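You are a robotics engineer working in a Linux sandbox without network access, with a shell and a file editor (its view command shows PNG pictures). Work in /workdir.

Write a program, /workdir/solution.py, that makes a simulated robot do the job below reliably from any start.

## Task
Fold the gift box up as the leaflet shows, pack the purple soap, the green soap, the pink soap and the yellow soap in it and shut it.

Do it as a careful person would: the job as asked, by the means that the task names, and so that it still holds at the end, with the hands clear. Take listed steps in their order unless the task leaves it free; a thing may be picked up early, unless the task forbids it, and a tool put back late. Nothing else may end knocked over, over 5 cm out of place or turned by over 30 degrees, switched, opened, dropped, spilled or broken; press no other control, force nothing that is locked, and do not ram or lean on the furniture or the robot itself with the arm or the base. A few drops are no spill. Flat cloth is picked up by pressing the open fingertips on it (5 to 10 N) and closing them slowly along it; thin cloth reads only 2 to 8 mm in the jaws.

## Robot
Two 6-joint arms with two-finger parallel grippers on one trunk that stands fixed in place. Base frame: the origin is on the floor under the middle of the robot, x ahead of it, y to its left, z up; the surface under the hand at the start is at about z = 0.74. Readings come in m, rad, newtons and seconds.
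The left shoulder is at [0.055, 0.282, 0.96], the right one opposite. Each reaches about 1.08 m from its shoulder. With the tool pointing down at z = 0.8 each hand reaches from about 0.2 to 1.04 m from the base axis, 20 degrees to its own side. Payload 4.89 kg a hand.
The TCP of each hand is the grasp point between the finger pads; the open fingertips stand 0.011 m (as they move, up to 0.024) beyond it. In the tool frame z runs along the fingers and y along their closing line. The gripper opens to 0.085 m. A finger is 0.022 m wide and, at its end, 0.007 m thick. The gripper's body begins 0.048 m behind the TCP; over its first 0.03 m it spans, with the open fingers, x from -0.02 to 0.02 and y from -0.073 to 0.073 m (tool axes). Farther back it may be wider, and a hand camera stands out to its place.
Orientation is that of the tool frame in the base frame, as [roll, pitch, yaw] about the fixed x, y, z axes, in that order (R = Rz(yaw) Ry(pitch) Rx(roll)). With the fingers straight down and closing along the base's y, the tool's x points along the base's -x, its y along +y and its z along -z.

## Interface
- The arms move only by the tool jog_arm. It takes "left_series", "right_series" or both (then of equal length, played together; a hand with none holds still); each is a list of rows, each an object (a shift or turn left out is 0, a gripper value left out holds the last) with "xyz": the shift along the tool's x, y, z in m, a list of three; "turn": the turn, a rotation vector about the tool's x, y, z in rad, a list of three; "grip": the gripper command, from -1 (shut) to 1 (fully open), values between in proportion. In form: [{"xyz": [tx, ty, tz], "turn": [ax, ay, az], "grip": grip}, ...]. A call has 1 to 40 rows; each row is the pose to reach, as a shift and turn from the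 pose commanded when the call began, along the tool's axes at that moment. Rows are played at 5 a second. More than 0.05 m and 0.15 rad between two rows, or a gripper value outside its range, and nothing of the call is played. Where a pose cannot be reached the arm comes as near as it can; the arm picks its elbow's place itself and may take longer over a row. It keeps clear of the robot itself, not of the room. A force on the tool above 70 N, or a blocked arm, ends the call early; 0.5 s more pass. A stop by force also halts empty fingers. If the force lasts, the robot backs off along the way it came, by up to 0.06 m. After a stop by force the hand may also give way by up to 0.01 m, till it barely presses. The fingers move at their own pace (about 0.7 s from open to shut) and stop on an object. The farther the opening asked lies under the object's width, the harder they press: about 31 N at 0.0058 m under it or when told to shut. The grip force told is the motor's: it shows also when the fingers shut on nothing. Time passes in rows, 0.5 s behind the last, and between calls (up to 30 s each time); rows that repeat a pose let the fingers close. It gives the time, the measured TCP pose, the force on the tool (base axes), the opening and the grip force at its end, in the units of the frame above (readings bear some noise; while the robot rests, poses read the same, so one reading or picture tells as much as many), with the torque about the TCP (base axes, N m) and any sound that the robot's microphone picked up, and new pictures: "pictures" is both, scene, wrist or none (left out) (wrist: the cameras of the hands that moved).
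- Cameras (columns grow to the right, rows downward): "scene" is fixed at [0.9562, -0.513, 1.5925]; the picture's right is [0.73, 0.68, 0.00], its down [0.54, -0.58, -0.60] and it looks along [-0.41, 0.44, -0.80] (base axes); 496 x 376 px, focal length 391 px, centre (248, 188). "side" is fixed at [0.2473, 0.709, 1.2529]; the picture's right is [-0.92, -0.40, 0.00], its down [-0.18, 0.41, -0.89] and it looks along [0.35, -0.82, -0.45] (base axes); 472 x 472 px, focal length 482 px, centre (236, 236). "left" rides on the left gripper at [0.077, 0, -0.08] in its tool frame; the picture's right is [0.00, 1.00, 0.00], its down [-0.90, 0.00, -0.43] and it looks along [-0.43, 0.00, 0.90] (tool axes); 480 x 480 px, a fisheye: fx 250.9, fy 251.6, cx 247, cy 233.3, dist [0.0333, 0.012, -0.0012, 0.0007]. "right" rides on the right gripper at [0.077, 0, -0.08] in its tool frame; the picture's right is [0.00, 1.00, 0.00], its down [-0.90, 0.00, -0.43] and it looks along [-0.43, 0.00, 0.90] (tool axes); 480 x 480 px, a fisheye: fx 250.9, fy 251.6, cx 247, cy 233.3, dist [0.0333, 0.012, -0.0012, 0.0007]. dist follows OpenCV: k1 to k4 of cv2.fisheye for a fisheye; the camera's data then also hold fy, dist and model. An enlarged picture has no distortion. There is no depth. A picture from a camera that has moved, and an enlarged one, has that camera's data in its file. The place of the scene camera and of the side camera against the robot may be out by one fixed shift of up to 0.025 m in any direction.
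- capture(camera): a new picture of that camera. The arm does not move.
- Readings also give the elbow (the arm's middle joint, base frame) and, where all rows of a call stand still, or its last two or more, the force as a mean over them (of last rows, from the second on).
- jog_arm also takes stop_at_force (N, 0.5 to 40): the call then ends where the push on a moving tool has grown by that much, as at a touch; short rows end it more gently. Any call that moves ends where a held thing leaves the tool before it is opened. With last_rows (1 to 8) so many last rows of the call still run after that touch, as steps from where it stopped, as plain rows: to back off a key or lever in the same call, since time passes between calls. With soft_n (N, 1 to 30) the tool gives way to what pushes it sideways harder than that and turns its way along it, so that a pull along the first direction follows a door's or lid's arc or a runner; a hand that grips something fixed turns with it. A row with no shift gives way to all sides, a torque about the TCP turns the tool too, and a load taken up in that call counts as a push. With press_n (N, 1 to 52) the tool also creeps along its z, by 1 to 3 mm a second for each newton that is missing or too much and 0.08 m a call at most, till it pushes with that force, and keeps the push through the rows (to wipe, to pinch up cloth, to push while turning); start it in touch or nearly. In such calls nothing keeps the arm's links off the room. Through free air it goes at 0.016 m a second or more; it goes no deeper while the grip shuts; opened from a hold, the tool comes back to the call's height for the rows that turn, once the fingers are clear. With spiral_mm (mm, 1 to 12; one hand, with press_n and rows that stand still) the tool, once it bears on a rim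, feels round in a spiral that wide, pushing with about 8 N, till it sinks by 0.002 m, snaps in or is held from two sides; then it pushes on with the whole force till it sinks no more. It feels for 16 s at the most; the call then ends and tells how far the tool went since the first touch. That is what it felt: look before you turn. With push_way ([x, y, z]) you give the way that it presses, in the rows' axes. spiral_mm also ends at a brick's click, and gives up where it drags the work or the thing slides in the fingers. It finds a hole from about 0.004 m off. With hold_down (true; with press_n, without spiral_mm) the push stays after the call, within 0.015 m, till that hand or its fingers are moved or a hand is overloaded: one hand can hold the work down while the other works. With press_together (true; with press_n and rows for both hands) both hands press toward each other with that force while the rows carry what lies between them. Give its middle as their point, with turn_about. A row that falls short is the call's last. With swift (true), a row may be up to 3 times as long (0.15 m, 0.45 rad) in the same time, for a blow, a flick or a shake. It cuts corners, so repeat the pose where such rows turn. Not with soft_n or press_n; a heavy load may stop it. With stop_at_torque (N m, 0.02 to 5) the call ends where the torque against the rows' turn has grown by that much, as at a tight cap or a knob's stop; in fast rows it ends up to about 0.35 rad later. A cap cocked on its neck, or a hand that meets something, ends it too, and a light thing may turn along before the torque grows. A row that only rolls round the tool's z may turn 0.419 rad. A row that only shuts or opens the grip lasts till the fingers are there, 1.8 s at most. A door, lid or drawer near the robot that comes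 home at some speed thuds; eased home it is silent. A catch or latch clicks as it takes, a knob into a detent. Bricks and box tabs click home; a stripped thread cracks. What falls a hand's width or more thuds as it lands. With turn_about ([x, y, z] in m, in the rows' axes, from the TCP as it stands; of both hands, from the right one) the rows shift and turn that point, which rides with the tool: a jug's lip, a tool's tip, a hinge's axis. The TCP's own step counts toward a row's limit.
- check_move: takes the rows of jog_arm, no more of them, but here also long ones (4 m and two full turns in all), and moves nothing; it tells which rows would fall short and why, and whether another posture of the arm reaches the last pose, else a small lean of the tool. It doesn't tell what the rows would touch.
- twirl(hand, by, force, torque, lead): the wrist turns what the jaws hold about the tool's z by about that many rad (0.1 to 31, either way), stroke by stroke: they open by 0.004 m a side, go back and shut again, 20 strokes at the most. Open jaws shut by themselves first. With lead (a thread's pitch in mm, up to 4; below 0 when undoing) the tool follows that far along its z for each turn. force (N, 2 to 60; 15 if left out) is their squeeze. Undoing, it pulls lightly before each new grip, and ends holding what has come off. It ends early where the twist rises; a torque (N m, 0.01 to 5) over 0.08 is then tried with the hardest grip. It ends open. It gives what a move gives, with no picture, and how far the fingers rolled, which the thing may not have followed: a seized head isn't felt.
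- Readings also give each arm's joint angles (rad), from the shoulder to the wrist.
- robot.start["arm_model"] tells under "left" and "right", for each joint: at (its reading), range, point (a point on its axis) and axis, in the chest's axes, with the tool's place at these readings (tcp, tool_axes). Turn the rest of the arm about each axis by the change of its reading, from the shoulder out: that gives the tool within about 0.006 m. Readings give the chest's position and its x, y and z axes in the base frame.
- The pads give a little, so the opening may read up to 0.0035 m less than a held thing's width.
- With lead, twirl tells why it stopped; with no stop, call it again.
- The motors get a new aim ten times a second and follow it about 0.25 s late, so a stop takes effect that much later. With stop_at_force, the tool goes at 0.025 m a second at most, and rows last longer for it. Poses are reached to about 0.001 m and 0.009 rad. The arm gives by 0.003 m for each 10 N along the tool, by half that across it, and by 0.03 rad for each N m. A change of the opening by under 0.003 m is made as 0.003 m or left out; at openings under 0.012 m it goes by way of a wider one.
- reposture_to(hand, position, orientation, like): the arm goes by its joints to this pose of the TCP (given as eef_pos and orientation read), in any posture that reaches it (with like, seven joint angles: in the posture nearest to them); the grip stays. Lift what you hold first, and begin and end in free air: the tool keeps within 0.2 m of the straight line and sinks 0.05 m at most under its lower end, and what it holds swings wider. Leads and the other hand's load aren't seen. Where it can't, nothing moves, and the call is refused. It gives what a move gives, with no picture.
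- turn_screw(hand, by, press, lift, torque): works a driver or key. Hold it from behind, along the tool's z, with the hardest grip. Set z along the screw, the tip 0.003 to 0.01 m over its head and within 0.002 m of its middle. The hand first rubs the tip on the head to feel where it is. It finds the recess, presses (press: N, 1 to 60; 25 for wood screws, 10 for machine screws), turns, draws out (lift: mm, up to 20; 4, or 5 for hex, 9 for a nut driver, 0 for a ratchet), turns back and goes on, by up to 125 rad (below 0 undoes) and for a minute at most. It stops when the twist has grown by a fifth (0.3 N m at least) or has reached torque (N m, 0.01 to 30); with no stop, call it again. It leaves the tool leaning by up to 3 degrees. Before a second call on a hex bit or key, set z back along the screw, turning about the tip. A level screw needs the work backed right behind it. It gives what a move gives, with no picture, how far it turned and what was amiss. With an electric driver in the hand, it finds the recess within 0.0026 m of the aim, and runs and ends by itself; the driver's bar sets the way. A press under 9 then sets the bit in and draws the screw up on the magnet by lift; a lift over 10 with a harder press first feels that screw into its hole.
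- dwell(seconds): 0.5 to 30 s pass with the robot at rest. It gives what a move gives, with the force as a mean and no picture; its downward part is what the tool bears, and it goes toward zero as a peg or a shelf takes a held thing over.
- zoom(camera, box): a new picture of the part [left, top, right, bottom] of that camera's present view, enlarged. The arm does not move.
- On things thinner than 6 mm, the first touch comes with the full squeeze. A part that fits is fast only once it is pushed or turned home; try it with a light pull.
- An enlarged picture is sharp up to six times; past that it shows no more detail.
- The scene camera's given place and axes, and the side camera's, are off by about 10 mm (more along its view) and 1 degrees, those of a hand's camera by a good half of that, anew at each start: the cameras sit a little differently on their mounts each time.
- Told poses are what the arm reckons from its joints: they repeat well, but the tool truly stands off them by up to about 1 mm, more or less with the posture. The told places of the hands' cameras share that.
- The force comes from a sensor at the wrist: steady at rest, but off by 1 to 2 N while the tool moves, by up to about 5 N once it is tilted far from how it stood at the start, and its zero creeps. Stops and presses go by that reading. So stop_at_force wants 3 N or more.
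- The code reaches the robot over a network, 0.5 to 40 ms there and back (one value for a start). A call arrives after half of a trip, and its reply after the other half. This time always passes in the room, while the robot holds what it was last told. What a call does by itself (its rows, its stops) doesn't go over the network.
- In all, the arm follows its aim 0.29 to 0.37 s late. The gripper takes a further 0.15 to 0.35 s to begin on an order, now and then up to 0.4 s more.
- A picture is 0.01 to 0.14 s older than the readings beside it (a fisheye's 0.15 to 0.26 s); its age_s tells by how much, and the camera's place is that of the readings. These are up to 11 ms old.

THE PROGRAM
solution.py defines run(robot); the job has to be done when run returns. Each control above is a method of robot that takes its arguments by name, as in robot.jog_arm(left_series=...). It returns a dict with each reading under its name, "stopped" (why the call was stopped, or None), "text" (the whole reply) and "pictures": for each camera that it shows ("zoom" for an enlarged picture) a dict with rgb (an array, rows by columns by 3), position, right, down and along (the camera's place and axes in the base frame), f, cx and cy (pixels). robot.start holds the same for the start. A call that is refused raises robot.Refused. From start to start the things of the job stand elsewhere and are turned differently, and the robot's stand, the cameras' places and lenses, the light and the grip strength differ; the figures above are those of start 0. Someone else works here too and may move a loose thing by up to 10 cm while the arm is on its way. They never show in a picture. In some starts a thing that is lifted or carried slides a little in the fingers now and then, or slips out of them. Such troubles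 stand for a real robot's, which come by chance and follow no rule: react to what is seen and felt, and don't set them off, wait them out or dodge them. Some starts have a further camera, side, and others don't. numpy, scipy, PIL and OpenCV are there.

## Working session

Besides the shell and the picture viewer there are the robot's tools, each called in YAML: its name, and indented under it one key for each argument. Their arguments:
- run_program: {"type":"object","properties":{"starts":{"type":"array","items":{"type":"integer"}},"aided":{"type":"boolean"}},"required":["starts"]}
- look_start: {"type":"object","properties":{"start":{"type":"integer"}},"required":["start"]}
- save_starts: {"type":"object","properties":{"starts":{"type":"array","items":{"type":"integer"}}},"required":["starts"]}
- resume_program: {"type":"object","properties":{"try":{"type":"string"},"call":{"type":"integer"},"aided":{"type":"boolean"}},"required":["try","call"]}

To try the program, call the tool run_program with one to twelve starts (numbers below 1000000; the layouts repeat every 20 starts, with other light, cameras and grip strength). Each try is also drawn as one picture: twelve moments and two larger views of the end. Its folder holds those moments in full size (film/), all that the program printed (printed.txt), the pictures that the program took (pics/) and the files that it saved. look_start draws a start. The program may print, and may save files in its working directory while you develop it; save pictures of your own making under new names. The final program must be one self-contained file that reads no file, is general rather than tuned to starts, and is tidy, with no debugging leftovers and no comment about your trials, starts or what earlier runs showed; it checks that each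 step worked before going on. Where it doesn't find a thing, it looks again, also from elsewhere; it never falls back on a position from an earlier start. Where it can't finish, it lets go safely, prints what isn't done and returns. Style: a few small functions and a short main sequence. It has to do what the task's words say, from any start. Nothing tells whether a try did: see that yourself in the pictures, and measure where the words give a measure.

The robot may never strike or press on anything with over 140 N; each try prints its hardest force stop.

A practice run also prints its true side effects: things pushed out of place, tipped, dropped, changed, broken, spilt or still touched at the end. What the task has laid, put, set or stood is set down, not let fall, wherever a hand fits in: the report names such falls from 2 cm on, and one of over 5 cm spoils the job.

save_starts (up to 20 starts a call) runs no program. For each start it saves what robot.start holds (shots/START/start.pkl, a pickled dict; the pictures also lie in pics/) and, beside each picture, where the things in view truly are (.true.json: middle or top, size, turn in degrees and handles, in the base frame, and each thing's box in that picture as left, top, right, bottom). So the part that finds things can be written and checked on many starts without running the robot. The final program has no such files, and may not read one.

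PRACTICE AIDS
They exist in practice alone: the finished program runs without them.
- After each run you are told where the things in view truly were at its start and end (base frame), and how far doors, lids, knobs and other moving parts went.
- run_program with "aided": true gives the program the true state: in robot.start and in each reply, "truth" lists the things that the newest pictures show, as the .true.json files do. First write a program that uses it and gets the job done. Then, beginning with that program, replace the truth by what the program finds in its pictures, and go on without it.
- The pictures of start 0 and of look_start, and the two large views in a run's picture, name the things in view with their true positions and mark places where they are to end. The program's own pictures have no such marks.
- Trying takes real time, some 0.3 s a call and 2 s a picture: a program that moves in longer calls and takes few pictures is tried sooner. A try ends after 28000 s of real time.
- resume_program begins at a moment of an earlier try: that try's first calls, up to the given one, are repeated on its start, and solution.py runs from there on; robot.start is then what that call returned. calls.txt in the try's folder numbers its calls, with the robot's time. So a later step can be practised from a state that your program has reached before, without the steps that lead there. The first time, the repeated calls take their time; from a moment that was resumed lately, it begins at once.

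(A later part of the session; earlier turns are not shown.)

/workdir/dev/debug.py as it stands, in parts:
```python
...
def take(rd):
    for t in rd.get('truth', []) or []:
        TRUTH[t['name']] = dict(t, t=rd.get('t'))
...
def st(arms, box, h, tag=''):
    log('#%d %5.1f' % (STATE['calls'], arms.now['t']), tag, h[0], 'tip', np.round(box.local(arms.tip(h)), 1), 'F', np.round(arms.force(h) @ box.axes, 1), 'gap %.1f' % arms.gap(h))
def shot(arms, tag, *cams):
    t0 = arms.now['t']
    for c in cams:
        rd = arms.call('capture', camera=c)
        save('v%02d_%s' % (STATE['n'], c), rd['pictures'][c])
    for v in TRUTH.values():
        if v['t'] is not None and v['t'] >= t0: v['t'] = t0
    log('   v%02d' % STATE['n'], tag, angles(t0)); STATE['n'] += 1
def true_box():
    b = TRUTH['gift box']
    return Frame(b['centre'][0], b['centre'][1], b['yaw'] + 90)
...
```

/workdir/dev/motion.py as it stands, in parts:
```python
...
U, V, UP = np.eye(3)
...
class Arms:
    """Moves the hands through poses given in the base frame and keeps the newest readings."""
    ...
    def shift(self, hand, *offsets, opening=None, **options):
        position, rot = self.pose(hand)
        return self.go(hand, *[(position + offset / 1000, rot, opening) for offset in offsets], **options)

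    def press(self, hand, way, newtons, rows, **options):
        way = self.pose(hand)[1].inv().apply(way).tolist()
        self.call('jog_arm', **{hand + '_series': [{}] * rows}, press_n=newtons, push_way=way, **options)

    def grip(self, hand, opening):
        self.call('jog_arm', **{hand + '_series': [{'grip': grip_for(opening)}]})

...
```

```bash
cd /workdir && ls dev runs && cat dev/motion.py
```

```text
dev:
all0.png
all1.png
base.py
blank.png
build.sh
debug.py
e1.py
e10.py
e11.py
e2.py
e3.py
e4.py
e5.py
e6.py
e7.py
e8.py
e9.py
fold.py
geom.py
last.sh
leaf.png
lib.py
motion.py
ortho.png
t.png
truth.py
view.py

runs:
002_start19
003_start19
004_start14
005_start14
006_start14
007_start14
008_start14
009_start14
010_start14
011_start14
012_start14
013_start14
014_start14
015_start14
016_start14
017_start14
018_start14
019_start14
020_start14
021_start14
022_start14
023_start14
024_start14
import numpy as np
import cv2
from scipy.optimize import least_squares
from scipy.spatial.transform import Rotation as Rot

TABLE = 0.74
TIP = 24.0
U, V, UP = np.eye(3)


class Failed(Exception):
    """A step that could not be done."""


def vec(*values):
    return np.array(values, float)


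def sind(angle):
    return np.sin(np.radians(angle))


def cosd(angle):
    return np.cos(np.radians(angle))


def tool_axes(z, x):
    z = z / np.linalg.norm(z)
    x = x - z * (x @ z)
    x = x / np.linalg.norm(x)
    return Rot.from_matrix(np.stack([x, np.cross(z, x), z], 1))


def grip_for(opening):
    return float(np.clip(opening / 42.5 - 1, -1, 1))


class Frame:
    """Millimetres on the table: u across the box (toward the robot), v toward the lid, z up."""

    def __init__(self, x, y, heading, z=TABLE):
        v = vec(cosd(heading), sind(heading), 0)
        u = np.cross(v, UP)
        self.heading = heading
        self.origin = vec(x, y, z)
        self.axes = np.stack([u if u[0] <= 0 else -u, v, UP], 1)

    def world(self, points):
        return self.origin + np.asarray(points, float) @ self.axes.T / 1000

    def local(self, points):
        return (points - self.origin) @ self.axes * 1000

    def pose(self, tip, camera, lean=(0, 0, 0), opening=None):
        """The hand with its shut fingertips at tip, its camera toward camera, leaning by lean (degrees)."""
        lean = np.asarray(lean, float)
        angle = np.linalg.norm(lean)
        back = UP * cosd(angle) + lean * sind(angle) / max(angle, 1e-9)
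        rot = tool_axes(-self.axes @ back, self.axes @ camera)
        return self.world(tip) - rot.apply([0, 0, TIP / 1000]), rot, opening


class Arms:
    """Moves the hands through poses given in the base frame and keeps the newest readings."""

    def __init__(self, robot):
        self.robot = robot
        self.now = dict(robot.start)

    def call(self, name, **arguments):
        reply = getattr(self.robot, name)(**arguments)
        self.now.update(reply)
        return reply

    def pose(self, hand):
        return vec(*self.now[hand + '_eef_pos']), Rot.from_euler('xyz', self.now[hand + '_orientation'])

    def tip(self, hand):
        position, rot = self.pose(hand)
        return position + rot.apply([0, 0, TIP / 1000])

    def force(self, hand):
        return vec(*self.now[hand + '_contact_force'])

    def gap(self, hand):
        return 1000 * self.now[hand + '_finger_gap']

    def rows(self, paths, step):
        last = {hand: self.pose(hand) for hand in paths}
        rows = {hand: [] for hand in paths}
        for i in range(max(map(len, paths.values()))):
            goal = {hand: path[min(i, len(path) - 1)] for hand, path in paths.items()}
            turn = {hand: (last[hand][1].inv() * goal[hand][1]).as_rotvec() for hand in paths}
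            count = 1 + int(max(max(np.linalg.norm(goal[hand][0] - last[hand][0]) * 1000 / step,
                                    np.linalg.norm(turn[hand]) / 0.14) for hand in paths))
            for hand, (position, rot) in last.items():
                rows[hand] += [(position + (goal[hand][0] - position) * k, rot * Rot.from_rotvec(turn[hand] * k),
                                goal[hand][2]) for k in np.arange(1, count + 1) / count]
            last = {hand: pose[:2] for hand, pose in goal.items()}
        return rows

    def move(self, paths, step=40, **options):
        """Plays a list of poses for each hand, step mm a row at most; tells why it stopped, if it did."""
        rows = self.rows(paths, step)
        base = {hand: self.pose(hand) for hand in paths}
        while any(rows.values()):
            count = min(40, *(next((i for i, row in enumerate(rows[hand]) if (base[hand][1].inv() * row[1]).magnitude() > 2.6),
                                   len(rows[hand])) for hand in rows))
            series = {}
            for hand, (origin, axes) in base.items():
                series[hand + '_series'] = [
                    dict(xyz=axes.inv().apply(position - origin).tolist(), turn=(axes.inv() * rot).as_rotvec().tolist(),
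                         **({} if opening is None else {'grip': grip_for(opening)}))
                    for position, rot, opening in rows[hand][:count]]
            stopped = self.call('jog_arm', **series, **options)['stopped']
            if stopped:
                return stopped
            base = {hand: rows[hand][count - 1][:2] for hand in rows}
            rows = {hand: rows[hand][count:] for hand in rows}
        return None

    def go(self, hand, *poses, **options):
        return self.move({hand: poses}, **options)

    def shift(self, hand, *offsets, opening=None, **options):
        position, rot = self.pose(hand)
        return self.go(hand, *[(position + offset / 1000, rot, opening) for offset in offsets], **options)

    def press(self, hand, way, newtons, rows, **options):
        way = self.pose(hand)[1].inv().apply(way).tolist()
        self.call('jog_arm', **{hand + '_series': [{}] * rows}, press_n=newtons, push_way=way, **options)

    def grip(self, hand, opening):
        self.call('jog_arm', **{hand + '_series': [{'grip': grip_for(opening)}]})

    def wait(self, seconds):
        while seconds >= 0.5:
            self.call('dwell', seconds=float(min(seconds, 30)))
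            seconds -= 30
```

```bash
cd /workdir && cat dev/debug.py dev/fold.py dev/e9.py dev/e10.py dev/e11.py dev/build.sh dev/last.sh
```

```text
import json
LOG = open('log.txt', 'w', buffering=1)
np.set_printoptions(suppress=True, linewidth=200)
TRUTH = {}
STATE = {'n': 0, 'calls': 0}
def log(*a): print(*a, file=LOG)
def save(name, pic):
    cv2.imwrite(name + '.png', pic['rgb'][..., ::-1])
    json.dump({k: (v.tolist() if hasattr(v, 'tolist') else v) for k, v in pic.items() if k != 'rgb'}, open(name + '.json', 'w'))
def take(rd):
    for t in rd.get('truth', []) or []:
        TRUTH[t['name']] = dict(t, t=rd.get('t'))
_call = Arms.call
def call(self, name, **a):
    rd = _call(self, name, **a); STATE['calls'] += 1
    rd.setdefault('t', self.now['t']); take(rd)
    for l in rd['text'].split('\n'):
        if any(w in l for w in ('sound', 'click', 'thud', 'short', 'crack')): log('      !! #%d %s' % (STATE['calls'], l[:160]))
    if rd['stopped'] and 'as much as was asked' not in rd['stopped']: log('      !! #%d %s' % (STATE['calls'], rd['stopped'][:160]))
    return rd
Arms.call = call
def angles(t=None):
    ab = lambda k: ''.join(w[0] for w in k[9:].split()).upper() if k not in ('gift box lid flap', 'gift box lid') else k[9:].split()[-1]
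    b = TRUTH.get('gift box', {})
    return ' '.join('%s=%g%s' % (ab(k), round(v['now']), '' if t is None or v['t'] == t else '?') for k, v in sorted(TRUTH.items()) if 'now' in v and abs(v['now']) > 0.6) + ' | %s %s t%s' % (b.get('centre'), b.get('yaw'), b.get('tilt'))
def st(arms, box, h, tag=''):
    log('#%d %5.1f' % (STATE['calls'], arms.now['t']), tag, h[0], 'tip', np.round(box.local(arms.tip(h)), 1), 'F', np.round(arms.force(h) @ box.axes, 1), 'gap %.1f' % arms.gap(h))
def shot(arms, tag, *cams):
    t0 = arms.now['t']
    for c in cams:
        rd = arms.call('capture', camera=c)
        save('v%02d_%s' % (STATE['n'], c), rd['pictures'][c])
    for v in TRUTH.values():
        if v['t'] is not None and v['t'] >= t0: v['t'] = t0
    log('   v%02d' % STATE['n'], tag, angles(t0)); STATE['n'] += 1
def true_box():
    b = TRUTH['gift box']
    return Frame(b['centre'][0], b['centre'][1], b['yaw'] + 90)
def dproject(pic, P):
    P = np.atleast_2d(P) - np.array(pic['position'])
    x, y, z = P @ np.array(pic['right']), P @ np.array(pic['down']), P @ np.array(pic['along'])
    if pic.get('model') == 'fisheye':
        r = np.hypot(x, y) + 1e-12
        th = np.arctan2(r, z); k = pic['dist']
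        td = th * (1 + k[0] * th**2 + k[1] * th**4 + k[2] * th**6 + k[3] * th**8)
        return np.stack([pic['cx'] + pic['f'] * td * x / r, pic['cy'] + pic['fy'] * td * y / r], -1)
    return np.stack([pic['cx'] + pic['f'] * x / z, pic['cy'] + pic['f'] * y / z], -1)
def zshot(arms, cam, point, half, tag='', pic=None):
    pic = pic or arms.call('capture', camera=cam)['pictures'][cam]
    h, w = pic['rgb'].shape[:2]
    c = np.clip(dproject(pic, point)[0], half, [w - half, h - half])
    rd = arms.call('zoom', camera=cam, box=[int(c[0] - half), int(c[1] - half), int(c[0] + half), int(c[1] + half)])
    save('v%02d_z%s' % (STATE['n'], cam), rd['pictures']['zoom'])
    log('   v%02d zoom' % STATE['n'], tag); STATE['n'] += 1
    return pic


ROLL = 20


def hold_down(arms, box, hand, u, v, side, lean=30):
    """Pins the card to the table at (u, v) with the shut fingertips, the hand leaning to its side."""
    def at(z):
        return box.pose(vec(u, v, z), side, side * lean, 0)
    arms.go(hand, at(130), at(14))
    arms.go(hand, at(-4), stop_at_force=4)
    arms.press(hand, -UP, 25, 6, hold_down=True)


def retire(arms, box, hand, side):
    """Takes the hand up and out of the way, to its own side."""
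    tip = box.local(arms.tip(hand))
    arms.shift(hand, UP * max(20, 130 - tip[2]))


def corner_at(box, point, side, roll=ROLL, opening=0):
    """The hand leaning to its side, with the lowest corner of its fingertips at point."""
    return box.pose(point + 11 * (UP * sind(roll) - side * cosd(roll)), side, side * roll, opening)


def catch_edge(arms, box, hand, edge, out, side):
    """Presses the back of a finger against the edge of a flat panel."""
    start = edge + out * 10
    arms.go(hand, corner_at(box, start + UP * 80, side), corner_at(box, start + UP * 6, side))
    arms.go(hand, corner_at(box, start - UP * 5, side), step=2, stop_at_force=3)
    way, push = -box.axes @ out, 7.5
    for _ in range(3):
        arms.shift(hand, way * push, way * push, way * push, step=2)
        force = -arms.force(hand) @ way
        st(arms, box, hand, 'edge')
        if force > 5:
            return True
        push = min(4, (8 - force) * 0.6)
    return False


def lift_edge(arms, box, hand, hinge, out, length, side, top=55):
    """Drags the edge of a flat panel up by friction, so that it stays raised."""
    catch_edge(arms, box, hand, hinge + out * length, out, side)
    def arc(angle):
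        radius = length - min(1, angle / 15)
        return box.axes @ (out * (radius * cosd(angle) - length) + UP * radius * sind(angle))
    arms.shift(hand, *[arc(a) for a in np.linspace(0, top, 15)[1:]], step=8)
    st(arms, box, hand, 'arc')
    arms.go(hand, corner_at(box, hinge + out * (length + 20) + UP * length * sind(top), side))


def finger_at(angle, length):
    """Where the shut fingertips stand (reach from the hinge, height) to bear on a panel at this angle."""
    if angle <= 90:
        return length * cosd(angle) + 13.3, max(2, length * sind(angle) - 19)
    radius = length - 14
    corner = (12.5, 7) if angle < 132 else (6.3, 0)
    return radius * cosd(angle) + 0.8 * sind(angle) + corner[0], 0.8 + radius * sind(angle) - 0.8 * cosd(angle) - corner[1]


def fold_over(arms, box, hand, hinge, out, length, side, start, top, seconds):
    def at(reach, z):
        return corner_at(box, hinge + out * reach + UP * z, side)
    sweep = [at(*finger_at(a, length)) for a in np.linspace(start, top, 1 + int((top - start) / 8))]
    arms.go(hand, at(length + 20, finger_at(start, length)[1]), *sweep, step=12)
    st(arms, box, hand, 'over')
    shot(arms, 'over', hand)
    arms.wait(seconds)
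    st(arms, box, hand, 'held')
    back = [at(*finger_at(a, length)) for a in np.linspace(top, 90, 5)]
    arms.go(hand, *back, at(45, length - 10), at(45, 95), step=15)


def fold_ear(arms, box, hand, su, sv, top, seconds):
    hinge = vec(86 * su, 77 * sv, 14)
    def at(angle, z=0):
        along, normal = vec(-su * sind(angle), sv * cosd(angle), 0), vec(su * cosd(angle), sv * sind(angle), 0)
        half = max(11 * abs(normal[1]) + 6.3 * abs(normal[0]), 7 * abs(normal[1]) + 12.5 * abs(normal[0]))
        return box.pose(hinge + 38 * along + (half + 0.8) * normal + UP * z, V * sv, opening=0)
    arms.go(hand, at(-35, 70), at(-35))
    arms.go(hand, *[at(a) for a in np.linspace(-20, top, 16)], step=12)
    st(arms, box, hand, 'ear')
    shot(arms, 'ear', hand)
    arms.wait(seconds)
    arms.go(hand, *[at(a) for a in np.linspace(top, 60, 8)], at(60, 70), step=20)


def pinch_side(arms, box, hand, su, v, side, lean=30):
    """Takes a side wall from above, which keeps it upright and the box in place."""
    def at(u, z, opening):
        return box.pose(vec(u * su, v, z), side, side * lean, opening)
    arms.go(hand, at(90, 90, 45), at(90, 25, 45))
    arms.go(hand, at(86, 25, 45))
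    arms.grip(hand, 0)
    st(arms, box, hand, 'pinch')


def let_go(arms, hand, opening=40):
    arms.grip(hand, opening)
    arms.shift(hand, UP * 70)


def chain_edge(wall, bend):
    """Reach from the front crease and height of the inner wall's edge."""
    return sum(length * vec(cosd(angle), sind(angle)) for length, angle in
               ((52.1, wall), (4.8, wall + bend / 2), (49.9, wall + bend)))


def open_at(box, point, camera, lean, opening):
    """The hand with the middle between its fingertips at point; opened fingers are shorter."""
    position, rot, _ = box.pose(point, camera, lean)
    shorter = 0.89 * (54.8 - np.sqrt(55 ** 2 - (opening / 2 - 5) ** 2))
    return position + rot.apply([0, 0, shorter / 1000]), rot, opening

def run(robot):
    arms = Arms(robot); take(robot.start)
    front, back = 'left', 'right'
    shot(arms, 'begin', back); box = true_box()
    arms.go(back, box.pose(vec(60, 120, 120), V))
    retire(arms, box, front, -V)
    for sv, holder, worker in ((1, front, back), (-1, back, front)):
        for su in (sv, -sv):
            pinch_side(arms, box, holder, su, -35 * sv, -V * sv)
            shot(arms, 'pinched', worker)
            fold_ear(arms, box, worker, su, sv, 158, 5)
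            let_go(arms, holder)
            shot(arms, 'ear done', worker); box = true_box()
        arms.move({worker: [box.pose(vec(-86 * sv, 60 * sv, 110), V * sv, V * sv * 30, 45)], holder: [box.pose(vec(-86 * sv, -130 * sv, 110), -V * sv, opening=0)]})
    arms.go(front, corner_at(box, vec(0, -200, 100), U))
    hold_down(arms, box, back, 0, 25, V); st(arms, box, back, 'hold')
    shot(arms, 'ears', front, back); box = true_box()
    hand = front
    catch_edge(arms, box, hand, vec(0, -186.3, 0), -V, U)
    last = chain_edge(0, 0)
    for stage in ([(0, 5), (0, 12), (0, 20), (5, 27)], [(12, 35), (20, 42)], [(28, 49), (35, 55)]):
        arms.shift(hand, *[box.axes @ vec(0, *((chain_edge(*a) - last) * (-1, 1))) for a in stage], step=8)
        last = chain_edge(*stage[-1])
        st(arms, box, hand, 'chain %s' % (stage[-1],)); shot(arms, 'chain', hand)
    for v, z, roll in ((-112, 72, 14), (-85, 66, 7), (-64, 58, 0)):
        arms.go(hand, corner_at(box, vec(0, v, z), U, roll), step=10, stop_at_force=15)
        st(arms, box, hand, 'over'); shot(arms, 'over', back)

def run(robot):
    arms = Arms(robot); take(robot.start)
    front, back = 'left', 'right'
    shot(arms, 'begin', front); box = true_box()
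    hand = front
    hinge = vec(0, -135, 0)
    lift_edge(arms, box, hand, hinge, -V, 51, U, 60)
    fold_over(arms, box, hand, hinge, -V, 51, U, 20, 95, 1)
    shot(arms, 'rest', hand); box = true_box()
    def holding(wall, inner, r, opening):
        top = 52.1 * vec(0, -cosd(wall), sind(wall))
        return open_at(box, vec(0, -79.5, 0.8) + top + r * vec(0, -cosd(inner), sind(inner)), U, V * (inner - 90), opening)
    arms.go(hand, holding(0, 50, 90, 30), holding(0, 50, 35, 30)); st(arms, box, hand, 'around')
    arms.grip(hand, 0); st(arms, box, hand, 'pinch')
    shot(arms, 'pinch', back)
    arms.go(hand, *[holding(90 * k, 50 + 40 * k, 35, 0) for k in np.linspace(0.1, 1, 10)], step=10, stop_at_force=20)
    st(arms, box, hand, 'raised'); shot(arms, 'raised', back)
    arms.grip(hand, 14)
    arms.go(hand, holding(90, 90, 0, 14), step=10, stop_at_force=15)
    arms.grip(hand, 0); st(arms, box, hand, 'deep'); shot(arms, 'deep', back)
    for ks in ((0.17, 0.33, 0.5), (0.67, 0.83, 1)):
        arms.go(hand, *[holding(90 - 45 * k, 90 + 30 * k, 0, 0) for k in ks], step=6, stop_at_force=25)
        st(arms, box, hand, 'break'); shot(arms, 'break', back)
    arms.grip(hand, 30)
    arms.go(hand, holding(45, 115, 70, 30), box.pose(vec(0, -170, 125), U, opening=0))
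    shot(arms, 'let go', hand, back); box = true_box()
    arms.go(hand, box.pose(vec(0, -170, 60), U, opening=0))
    for v, z in ((-90, 62), (-60, 58)):
        arms.go(hand, box.pose(vec(0, v, z), U, opening=0), step=10, stop_at_force=15)
        st(arms, box, hand, 'over'); shot(arms, 'over', back)
    for v, z, tilt, opening in ((-76, 59, 0, 54), (-76, 47, 25, 54), (-69, 46, 25, 28), (-67, 38, 10, 28), (-67, 25, 0, 28), (-75, 25, 0, 12), (-77, 25, 0, 0)):
        p = open_at(box, vec(0, v, z), U, -V * tilt, opening)
        stop = arms.go(hand, p, p, p, step=6, stop_at_force=25)
        st(arms, box, hand, 'at %s %s' % ((v, z, tilt, opening), stop is not None)); shot(arms, '', back)
    arms.grip(hand, 20); st(arms, box, hand, 'open'); shot(arms, '', back)

def run(robot):
    arms = Arms(robot); take(robot.start)
    front, back = 'left', 'right'
    shot(arms, 'begin', back); box = true_box()
    arms.go(front, open_at(box, vec(35, -76.5, 25), U, U * 25, 12), step=8); st(arms, box, front, 'aside')
    retire(arms, box, back, V)
    def at(z): return box.pose(vec(-50, -77, z), V, -U * 5, 0)
    arms.go(back, at(110), at(66))
    shot(arms, 'above', back, 'scene', 'side')
    arms.go(back, at(45), step=3, stop_at_force=5); st(arms, box, back, 'touch')
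    for n in (10, 20, 30):
        arms.press(back, -UP, n, 6, hold_down=True); st(arms, box, back, 'press %d' % n); shot(arms, '', back)
    arms.grip(front, 0); st(arms, box, front, 'shut'); st(arms, box, back, 'shut'); shot(arms, '', back)
    log(arms.now['left_grasp_force'])
    arms.shift(back, UP * 40); shot(arms, 'top free', back)
    arms.grip(front, 30); shot(arms, 'open', back)
#!/bin/bash
cd /workdir/dev; cat "$@" > ../solution.py; python3 -m py_compile ../solution.py
#!/bin/bash
cd /workdir; d=$(ls -d runs/* | tail -1); echo $d; cat $d/log.txt; date
```

View /workdir/dev/leaf.png

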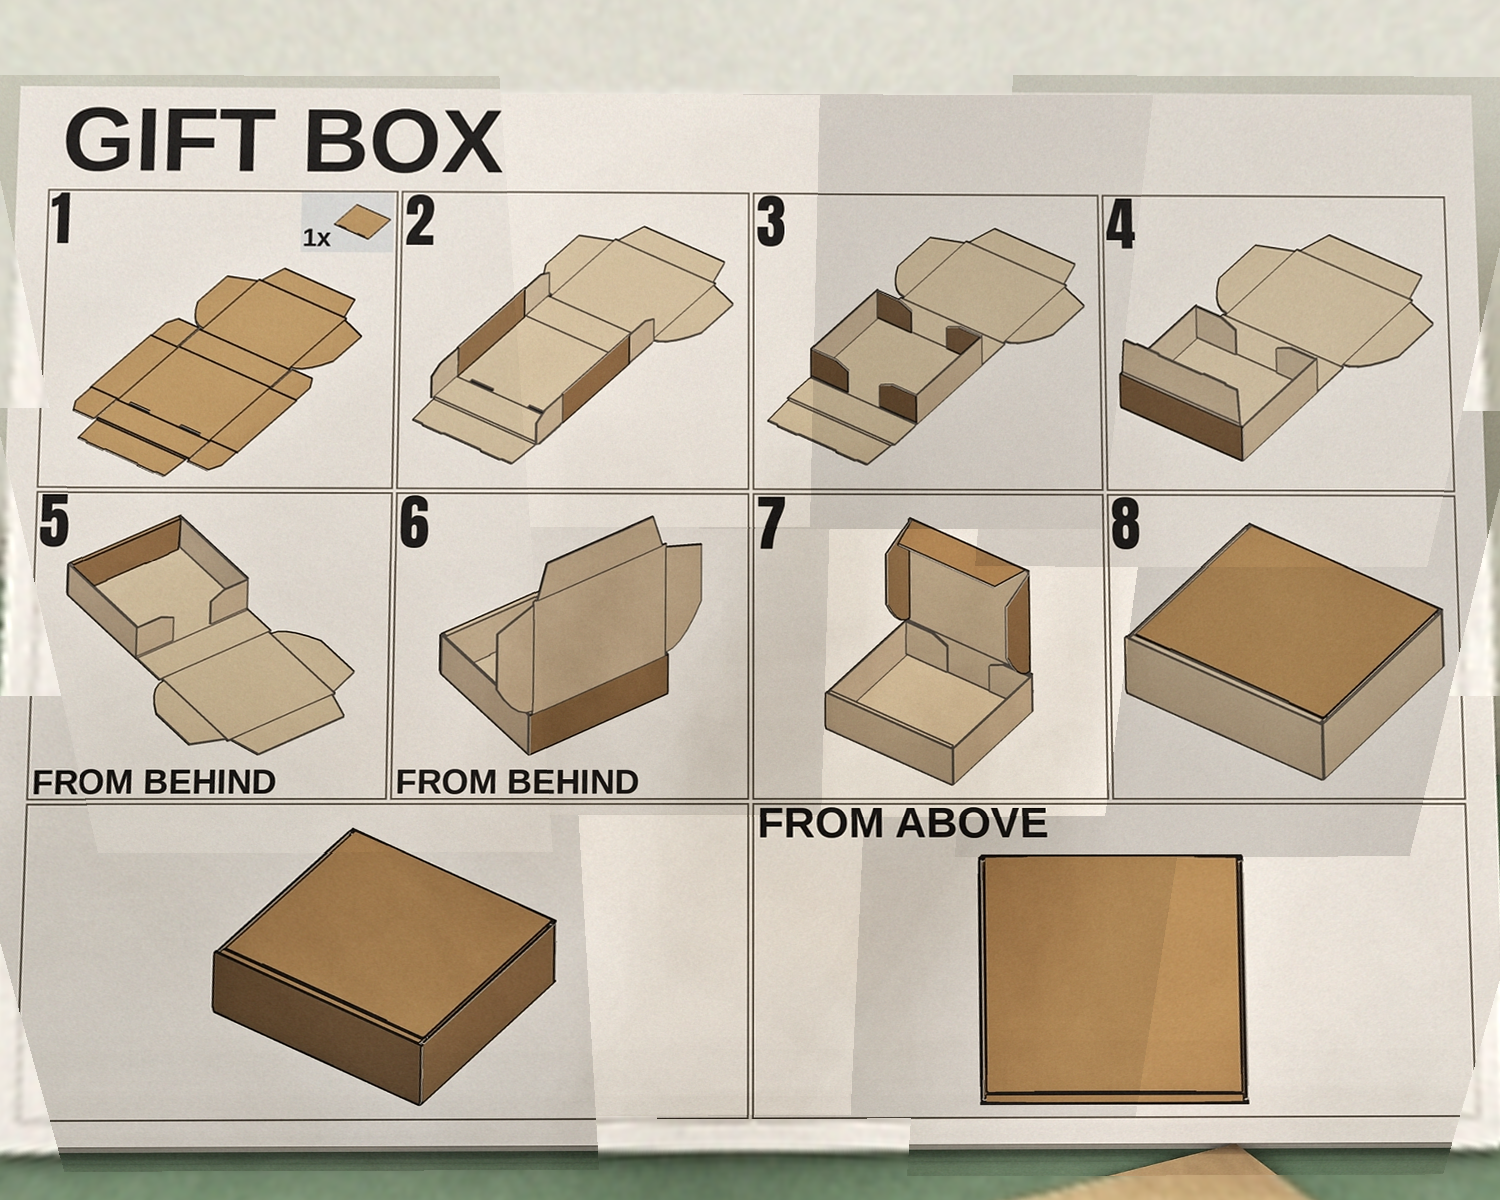

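```bash
cd /workdir && cat runs/022_start14/log.txt; cat runs/024_start14/log.txt; ls runs/024_start14; tail -25 runs/024_start14/calls.txt | cut -c1-200; cat dev/view.py
```

```text
   v00 begin FW=80 IW=93 LBE=93 LFE=94 LS=83 RBE=93 RFE=96 RS=83 WT=7 | [0.634, -0.003, 0.741] -175.0 t0
#2 351.0 at (-73, 59, 0, 48) False l tip [  0.5 -71.9  55.9] F [0.8 0.9 1.9] gap 48.8
   v01  FW=74 IW=96 LBE=93 LFE=94 LS=83 RBE=93 RFE=94 RS=83 WT=7 | [0.634, -0.003, 0.741] -175.0 t0
#4 353.8 at (-74, 49, 25, 48) False l tip [ -0.2 -72.6  46. ] F [1.6 0.2 3.9] gap 48.8
   v02  FW=70 IW=98 LBE=93 LFE=94 LS=83 RBE=93 RFE=89 RS=84 WT=7 | [0.634, -0.003, 0.741] -175.0 t0
#6 355.2 at (-69, 47, 25, 28) False l tip [ -0.3 -69.4  45.8] F [-1.4 -1.2  3.8] gap 28.3
   v03  FW=87 IW=99 LBE=93 LFE=98 LS=86 RBE=93 RFE=92 RS=84 WT=5 | [0.634, -0.003, 0.741] -175.0 t0
#8 356.7 at (-67, 38, 10, 28) False l tip [  0.1 -66.2  37.8] F [ 1.1 -0.6  1.7] gap 28.3
   v04  FW=90 IW=113 LBE=93 LFE=92 LS=85 RBE=93 RFE=90 RS=85 WT=9 | [0.634, -0.003, 0.741] -175.0 t0
#10 358.4 at (-67, 25, 0, 28) False l tip [ -1.1 -67.   26.5] F [-2.   0.5  5.2] gap 28.3
   v05  FW=90 IW=118 LBE=93 LFE=90 LS=86 RBE=93 RFE=90 RS=86 WT=22 | [0.634, -0.003, 0.741] -175.0 t0
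#12 360.6 at (-73, 25, 0, 16) False l tip [ -0.  -76.1  24.1] F [-1.8 -7.5  4.5] gap 8.7
   v06  FW=90 IW=125 LBE=93 LFE=90 LS=88 RBE=93 RFE=90 RS=88 WT=47 | [0.634, -0.003, 0.741] -175.0 t0
#14 362.0 at (-77, 25, 0, 7) False l tip [  1.1 -77.   22.6] F [-0.  -7.1 -0.2] gap 7.6
   v07  FW=90 IW=126 LBE=93 LFE=90 LS=88 RBE=93 RFE=90 RS=88 WT=51 | [0.634, -0.003, 0.741] -175.0 t0
#16 367.7 shut l tip [  1.  -76.8  22.6] F [-0.5 -6.5 -0.4] gap 6.8
   v08  FW=90 IW=125 LBE=93 LFE=90 LS=88 RBE=93 RFE=90 RS=88 WT=53 | [0.634, -0.003, 0.741] -175.0 t0
#18 369.4 down l tip [  0.2 -77.1  18.4] F [-0.  -8.5  8.5] gap 6.5
   v09  FW=90 IW=125 LBE=93 LFE=90 LS=88 RBE=93 RFE=90 RS=88 WT=54 | [0.634, -0.003, 0.741] -175.0 t0
#20 372.7 open l tip [  0.5 -77.5  18.8] F [-0.1  1.1 -0.5] gap 12.0
   v10  FW=90 IW=125 LBE=93 LFE=90 LS=88 RBE=93 RFE=90 RS=88 WT=50 | [0.634, -0.003, 0.741] -175.0 t0
   v00 begin FW=90 IW=125 LBE=93 LFE=90 LS=88 RBE=93 RFE=90 RS=88 WT=50 | [0.634, -0.003, 0.741] -175.0 t0
#2 374.7 aside l tip [ 35.2 -74.4  23.3] F [-1.4 -0.7  1.6] gap 12.3
   v01 above FW=90 IW=124 LBE=93 LFE=90 LS=88 RBE=93 RFE=90 RS=88 WT=45 | [0.634, -0.004, 0.741] -175.0 t0
#8 379.9 touch r tip [-50.2 -77.8  57.7] F [-0.1 -0.2  1. ] gap 0.0
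#9 381.8 press 10 r tip [-50.1 -77.8  56.8] F [1.8 0.7 9.7] gap 0.0
   v02  FW=90 IW=121 LBE=93 LFE=90 LS=88 RBE=93 RFE=90 RS=88 WT=49 | [0.634, -0.004, 0.741] -175.0 t0
#11 383.7 press 20 r tip [-50.4 -77.1  54.7] F [ 4.4  3.  18.2] gap 0.0
   v03  FW=89 IW=89 LBE=93 LFE=90 LS=89 RBE=93 RFE=90 RS=89 WT=82 | [0.634, -0.004, 0.741] -175.0 t0
#13 385.6 press 30 r tip [-50.4 -77.1  54.5] F [ 8.   4.1 31.6] gap 0.0
   v04  FW=89 IW=89 LBE=93 LFE=90 LS=89 RBE=93 RFE=90 RS=89 WT=82 | [0.634, -0.004, 0.741] -175.0 t0
#15 387.0 shut l tip [ 35.1 -74.9  22.7] F [-0.1 -4.4  0.6] gap 6.5
#15 387.0 shut r tip [-50.5 -76.5  55. ] F [ 7.   5.7 30.7] gap 0.0
   v05  FW=90 IW=106 LBE=93 LFE=90 LS=89 RBE=93 RFE=90 RS=89 WT=74 | [0.635, -0.005, 0.741] -174.0 t0
43.7
   v06 top free FW=90 IW=106 LBE=93 LFE=90 LS=89 RBE=93 RFE=90 RS=89 WT=74 | [0.635, -0.007, 0.741] -175.0 t0
   v07 open FW=88 IW=92 LBE=93 LFE=90 LS=88 RBE=93 RFE=90 RS=88 WT=56 | [0.633, 0.002, 0.741] -175.0 t0
calls.txt
film
film.png
log.txt
pics
printed.txt
solution.py
v00_right.json
v00_right.png
v01_right.json
v01_right.png
v01_scene.json
v01_scene.png
v01_side.json
v01_side.png
v02_right.json
v02_right.png
v03_right.json
v03_right.png
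v04_right.json
v04_right.png
v05_right.json
v05_right.png
v06_right.json
v06_right.png
v07_right.json
v07_right.png
138 367.7 s capture
139 369.4 s jog_arm
140 369.5 s capture
141 372.7 s jog_arm
142 372.8 s capture
143 372.8 s capture
144 374.7 s jog_arm
145 376.2 s jog_arm
146 378.1 s jog_arm
147 378.1 s capture
148 378.1 s capture
149 378.2 s capture
150 379.9 s jog_arm
151 381.8 s jog_arm
152 381.8 s capture
153 383.7 s jog_arm
154 383.7 s capture
155 385.6 s jog_arm
156 385.7 s capture
157 387.0 s jog_arm
158 387.0 s capture
159 388.1 s jog_arm
160 388.1 s capture
161 389.6 s jog_arm
162 389.7 s capture
import sys, json, numpy as np, cv2
sys.path.insert(0,'/workdir/dev')
from base import project
def load(n):
    p=json.load(open(n+'.json')); p['rgb']=cv2.imread(n+'.png')[...,::-1]
    for k in ('position','right','down','along'): p[k]=np.array(p[k])
    return p
def tile(files,cols,out,size=None):
    ims=[cv2.imread(f) for f in files]
    if size: ims=[cv2.resize(i,size,interpolation=cv2.INTER_AREA) for i in ims]
    h=max(i.shape[0] for i in ims); w=max(i.shape[1] for i in ims)
    rows=(len(ims)+cols-1)//cols
    M=np.zeros((rows*h,cols*w,3),np.uint8)
    for k,i in enumerate(ims):
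        M[k//cols*h:k//cols*h+i.shape[0],k%cols*w:k%cols*w+i.shape[1]]=i
        cv2.putText(M,files[k].split('/')[-1][:-4],(k%cols*w+4,k//cols*h+16),0,0.5,(0,0,255),2)
    cv2.imwrite(out,M)
if __name__=='__main__':
    tile(sys.argv[3:],int(sys.argv[1]),sys.argv[2])
```

```bash
cd /workdir && cat shots/14/pics/000_scene.true.json | head -c 5000
```

```text
{"time_s": 0.0, "things": [{"name": "gift box", "centre": [0.63, -0.003, 0.741], "size": [0.172, 0.159, 0.002], "yaw": -175.0, "tilt": 0, "foot_top_z": [0.74, 0.742], "box": [182, 171, 257, 225]}, {"name": "soap", "centre": [0.632, 0.318, 0.75], "size": [0.062, 0.042, 0.02], "yaw": -167.0, "tilt": 0, "foot_top_z": [0.74, 0.76], "box": [253, 269, 283, 299]}, {"name": "gift box inside", "top": [0.63, -0.004, 0.742], "size": [0.146, 0.126], "yaw": -175.0}, {"name": "soap", "centre": [0.743, 0.394, 0.75], "size": [0.062, 0.042, 0.02], "yaw": -17.0, "tilt": 0, "foot_top_z": [0.74, 0.76], "box": [223, 320, 255, 346]}, {"name": "soap", "centre": [0.758, -0.332, 0.75], "size": [0.062, 0.042, 0.02], "yaw": 34.0, "tilt": 0, "foot_top_z": [0.74, 0.76], "box": [138, 133, 160, 150]}, {"name": "soap", "centre": [0.61, -0.435, 0.75], "size": [0.062, 0.042, 0.02], "yaw": -143.0, "tilt": 0, "foot_top_z": [0.74, 0.76], "box": [172, 109, 191, 124]}, {"name": "gift box inner wall", "centre": [0.616, 0.158, 0.741], "handles": [[0.614, 0.176, 0.741]], "moves": "turns", "axis": [1.0, 0.09, 0.0], "pivot": [0.618, 0.133, 0.741], "now": -0.0, "shut_open": [90.0, 0.0], "box": [214, 216, 276, 254]}, {"name": "gift box lid flap", "centre": [0.656, -0.308, 0.741], "handles": [[0.657, -0.322, 0.741]], "moves": "turns", "axis": [-1.0, -0.09, 0.0], "pivot": [0.654, -0.286, 0.741], "now": 0.0, "shut_open": [90.0, 0.0], "box": [160, 132, 202, 150]},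 {"name": "gift box wall top", "centre": [0.618, 0.131, 0.741], "moves": "turns", "axis": [1.0, 0.09, 0.0], "pivot": [0.619, 0.128, 0.741], "now": -0.0, "shut_open": [90.0, 0.0], "box": [213, 215, 266, 240]}, {"name": "gift box front wall", "centre": [0.621, 0.102, 0.741], "moves": "turns", "axis": [1.0, 0.09, 0.0], "pivot": [0.623, 0.076, 0.741], "now": -0.0, "shut_open": [90.0, 0.0], "box": [204, 203, 267, 239]}, {"name": "gift box right front ear", "centre": [0.509, 0.094, 0.741], "handles": [[0.512, 0.117, 0.741]], "moves": "turns", "axis": [1.0, 0.09, 0.0], "pivot": [0.511, 0.064, 0.741], "now": -0.0, "shut_open": [90.0, 0.0], "box": [258, 196, 280, 216]}, {"name": "gift box lid", "centre": [0.648, -0.21, 0.741], "moves": "turns", "axis": [-1.0, -0.09, 0.0], "pivot": [0.641, -0.134, 0.741], "now": 0.0, "shut_open": [90.0, 0.0], "box": [160, 137, 223, 178]}, {"name": "gift box right lid wing", "centre": [0.545, -0.222, 0.741], "handles": [[0.53, -0.236, 0.741]], "moves": "turns", "axis": [-0.09, 1.0, 0.0], "pivot": [0.565, -0.217, 0.741], "now": 0.0, "shut_open": [90.0, 0.0], "box": [205, 136, 228, 161]}, {"name": "gift box left front ear", "centre": [0.732, 0.113, 0.741], "handles": [[0.72, 0.134, 0.741]], "moves": "turns", "axis": [1.0, 0.09, 0.0], "pivot": [0.735, 0.083, 0.741], "now": -0.0, "shut_open": [90.0, 0.0], "box": [187, 225, 212, 247]}, {"name": "gift box left lid wing", "centre": [0.75, -0.205, 0.741], "handles": [[0.768, -0.216, 0.741]], "moves": "turns", "axis": [0.09, -1.0, 0.0], "pivot": [0.73, -0.203, 0.741], "now": 0.0, "shut_open": [90.0, 0.0], "box": [149, 152, 176, 178]}, {"name": "gift box back wall", "centre": [0.639, -0.108, 0.741], "moves": "turns", "axis": [-1.0, -0.09, 0.0], "pivot": [0.637, -0.082, 0.741], "now": -0.0, "shut_open": [90.0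, 0.0], "box": [176, 161, 232, 189]}]}
```

```bash
cd /workdir && cat > dev/e12.py <<'EOF'

def run(robot):
    arms = Arms(robot); take(robot.start)
    front, back = 'left', 'right'
    shot(arms, 'begin', back); box = true_box()
    st(arms, box, back, 'begin')
    arms.grip(front, 13); st(arms, box, front, 'loose'); st(arms, box, back, 'loose'); shot(arms, 'loose', back)
    arms.grip(front, 0); st(arms, box, front, 'shut'); st(arms, box, back, 'shut'); shot(arms, 'shut', back)
    arms.press(back, -UP, 45, 6, hold_down=True); st(arms, box, back, 'press 45'); shot(arms, '', back)
    arms.grip(front, 13); st(arms, box, front, 'loose'); st(arms, box, back, 'loose'); shot(arms, 'loose', back)
    arms.shift(back, UP * 40); shot(arms, 'top free', back)
    arms.grip(front, 30); shot(arms, 'open', back)
EOF
dev/build.sh motion.py debug.py fold.py e12.py
```

```text
(no output)
```

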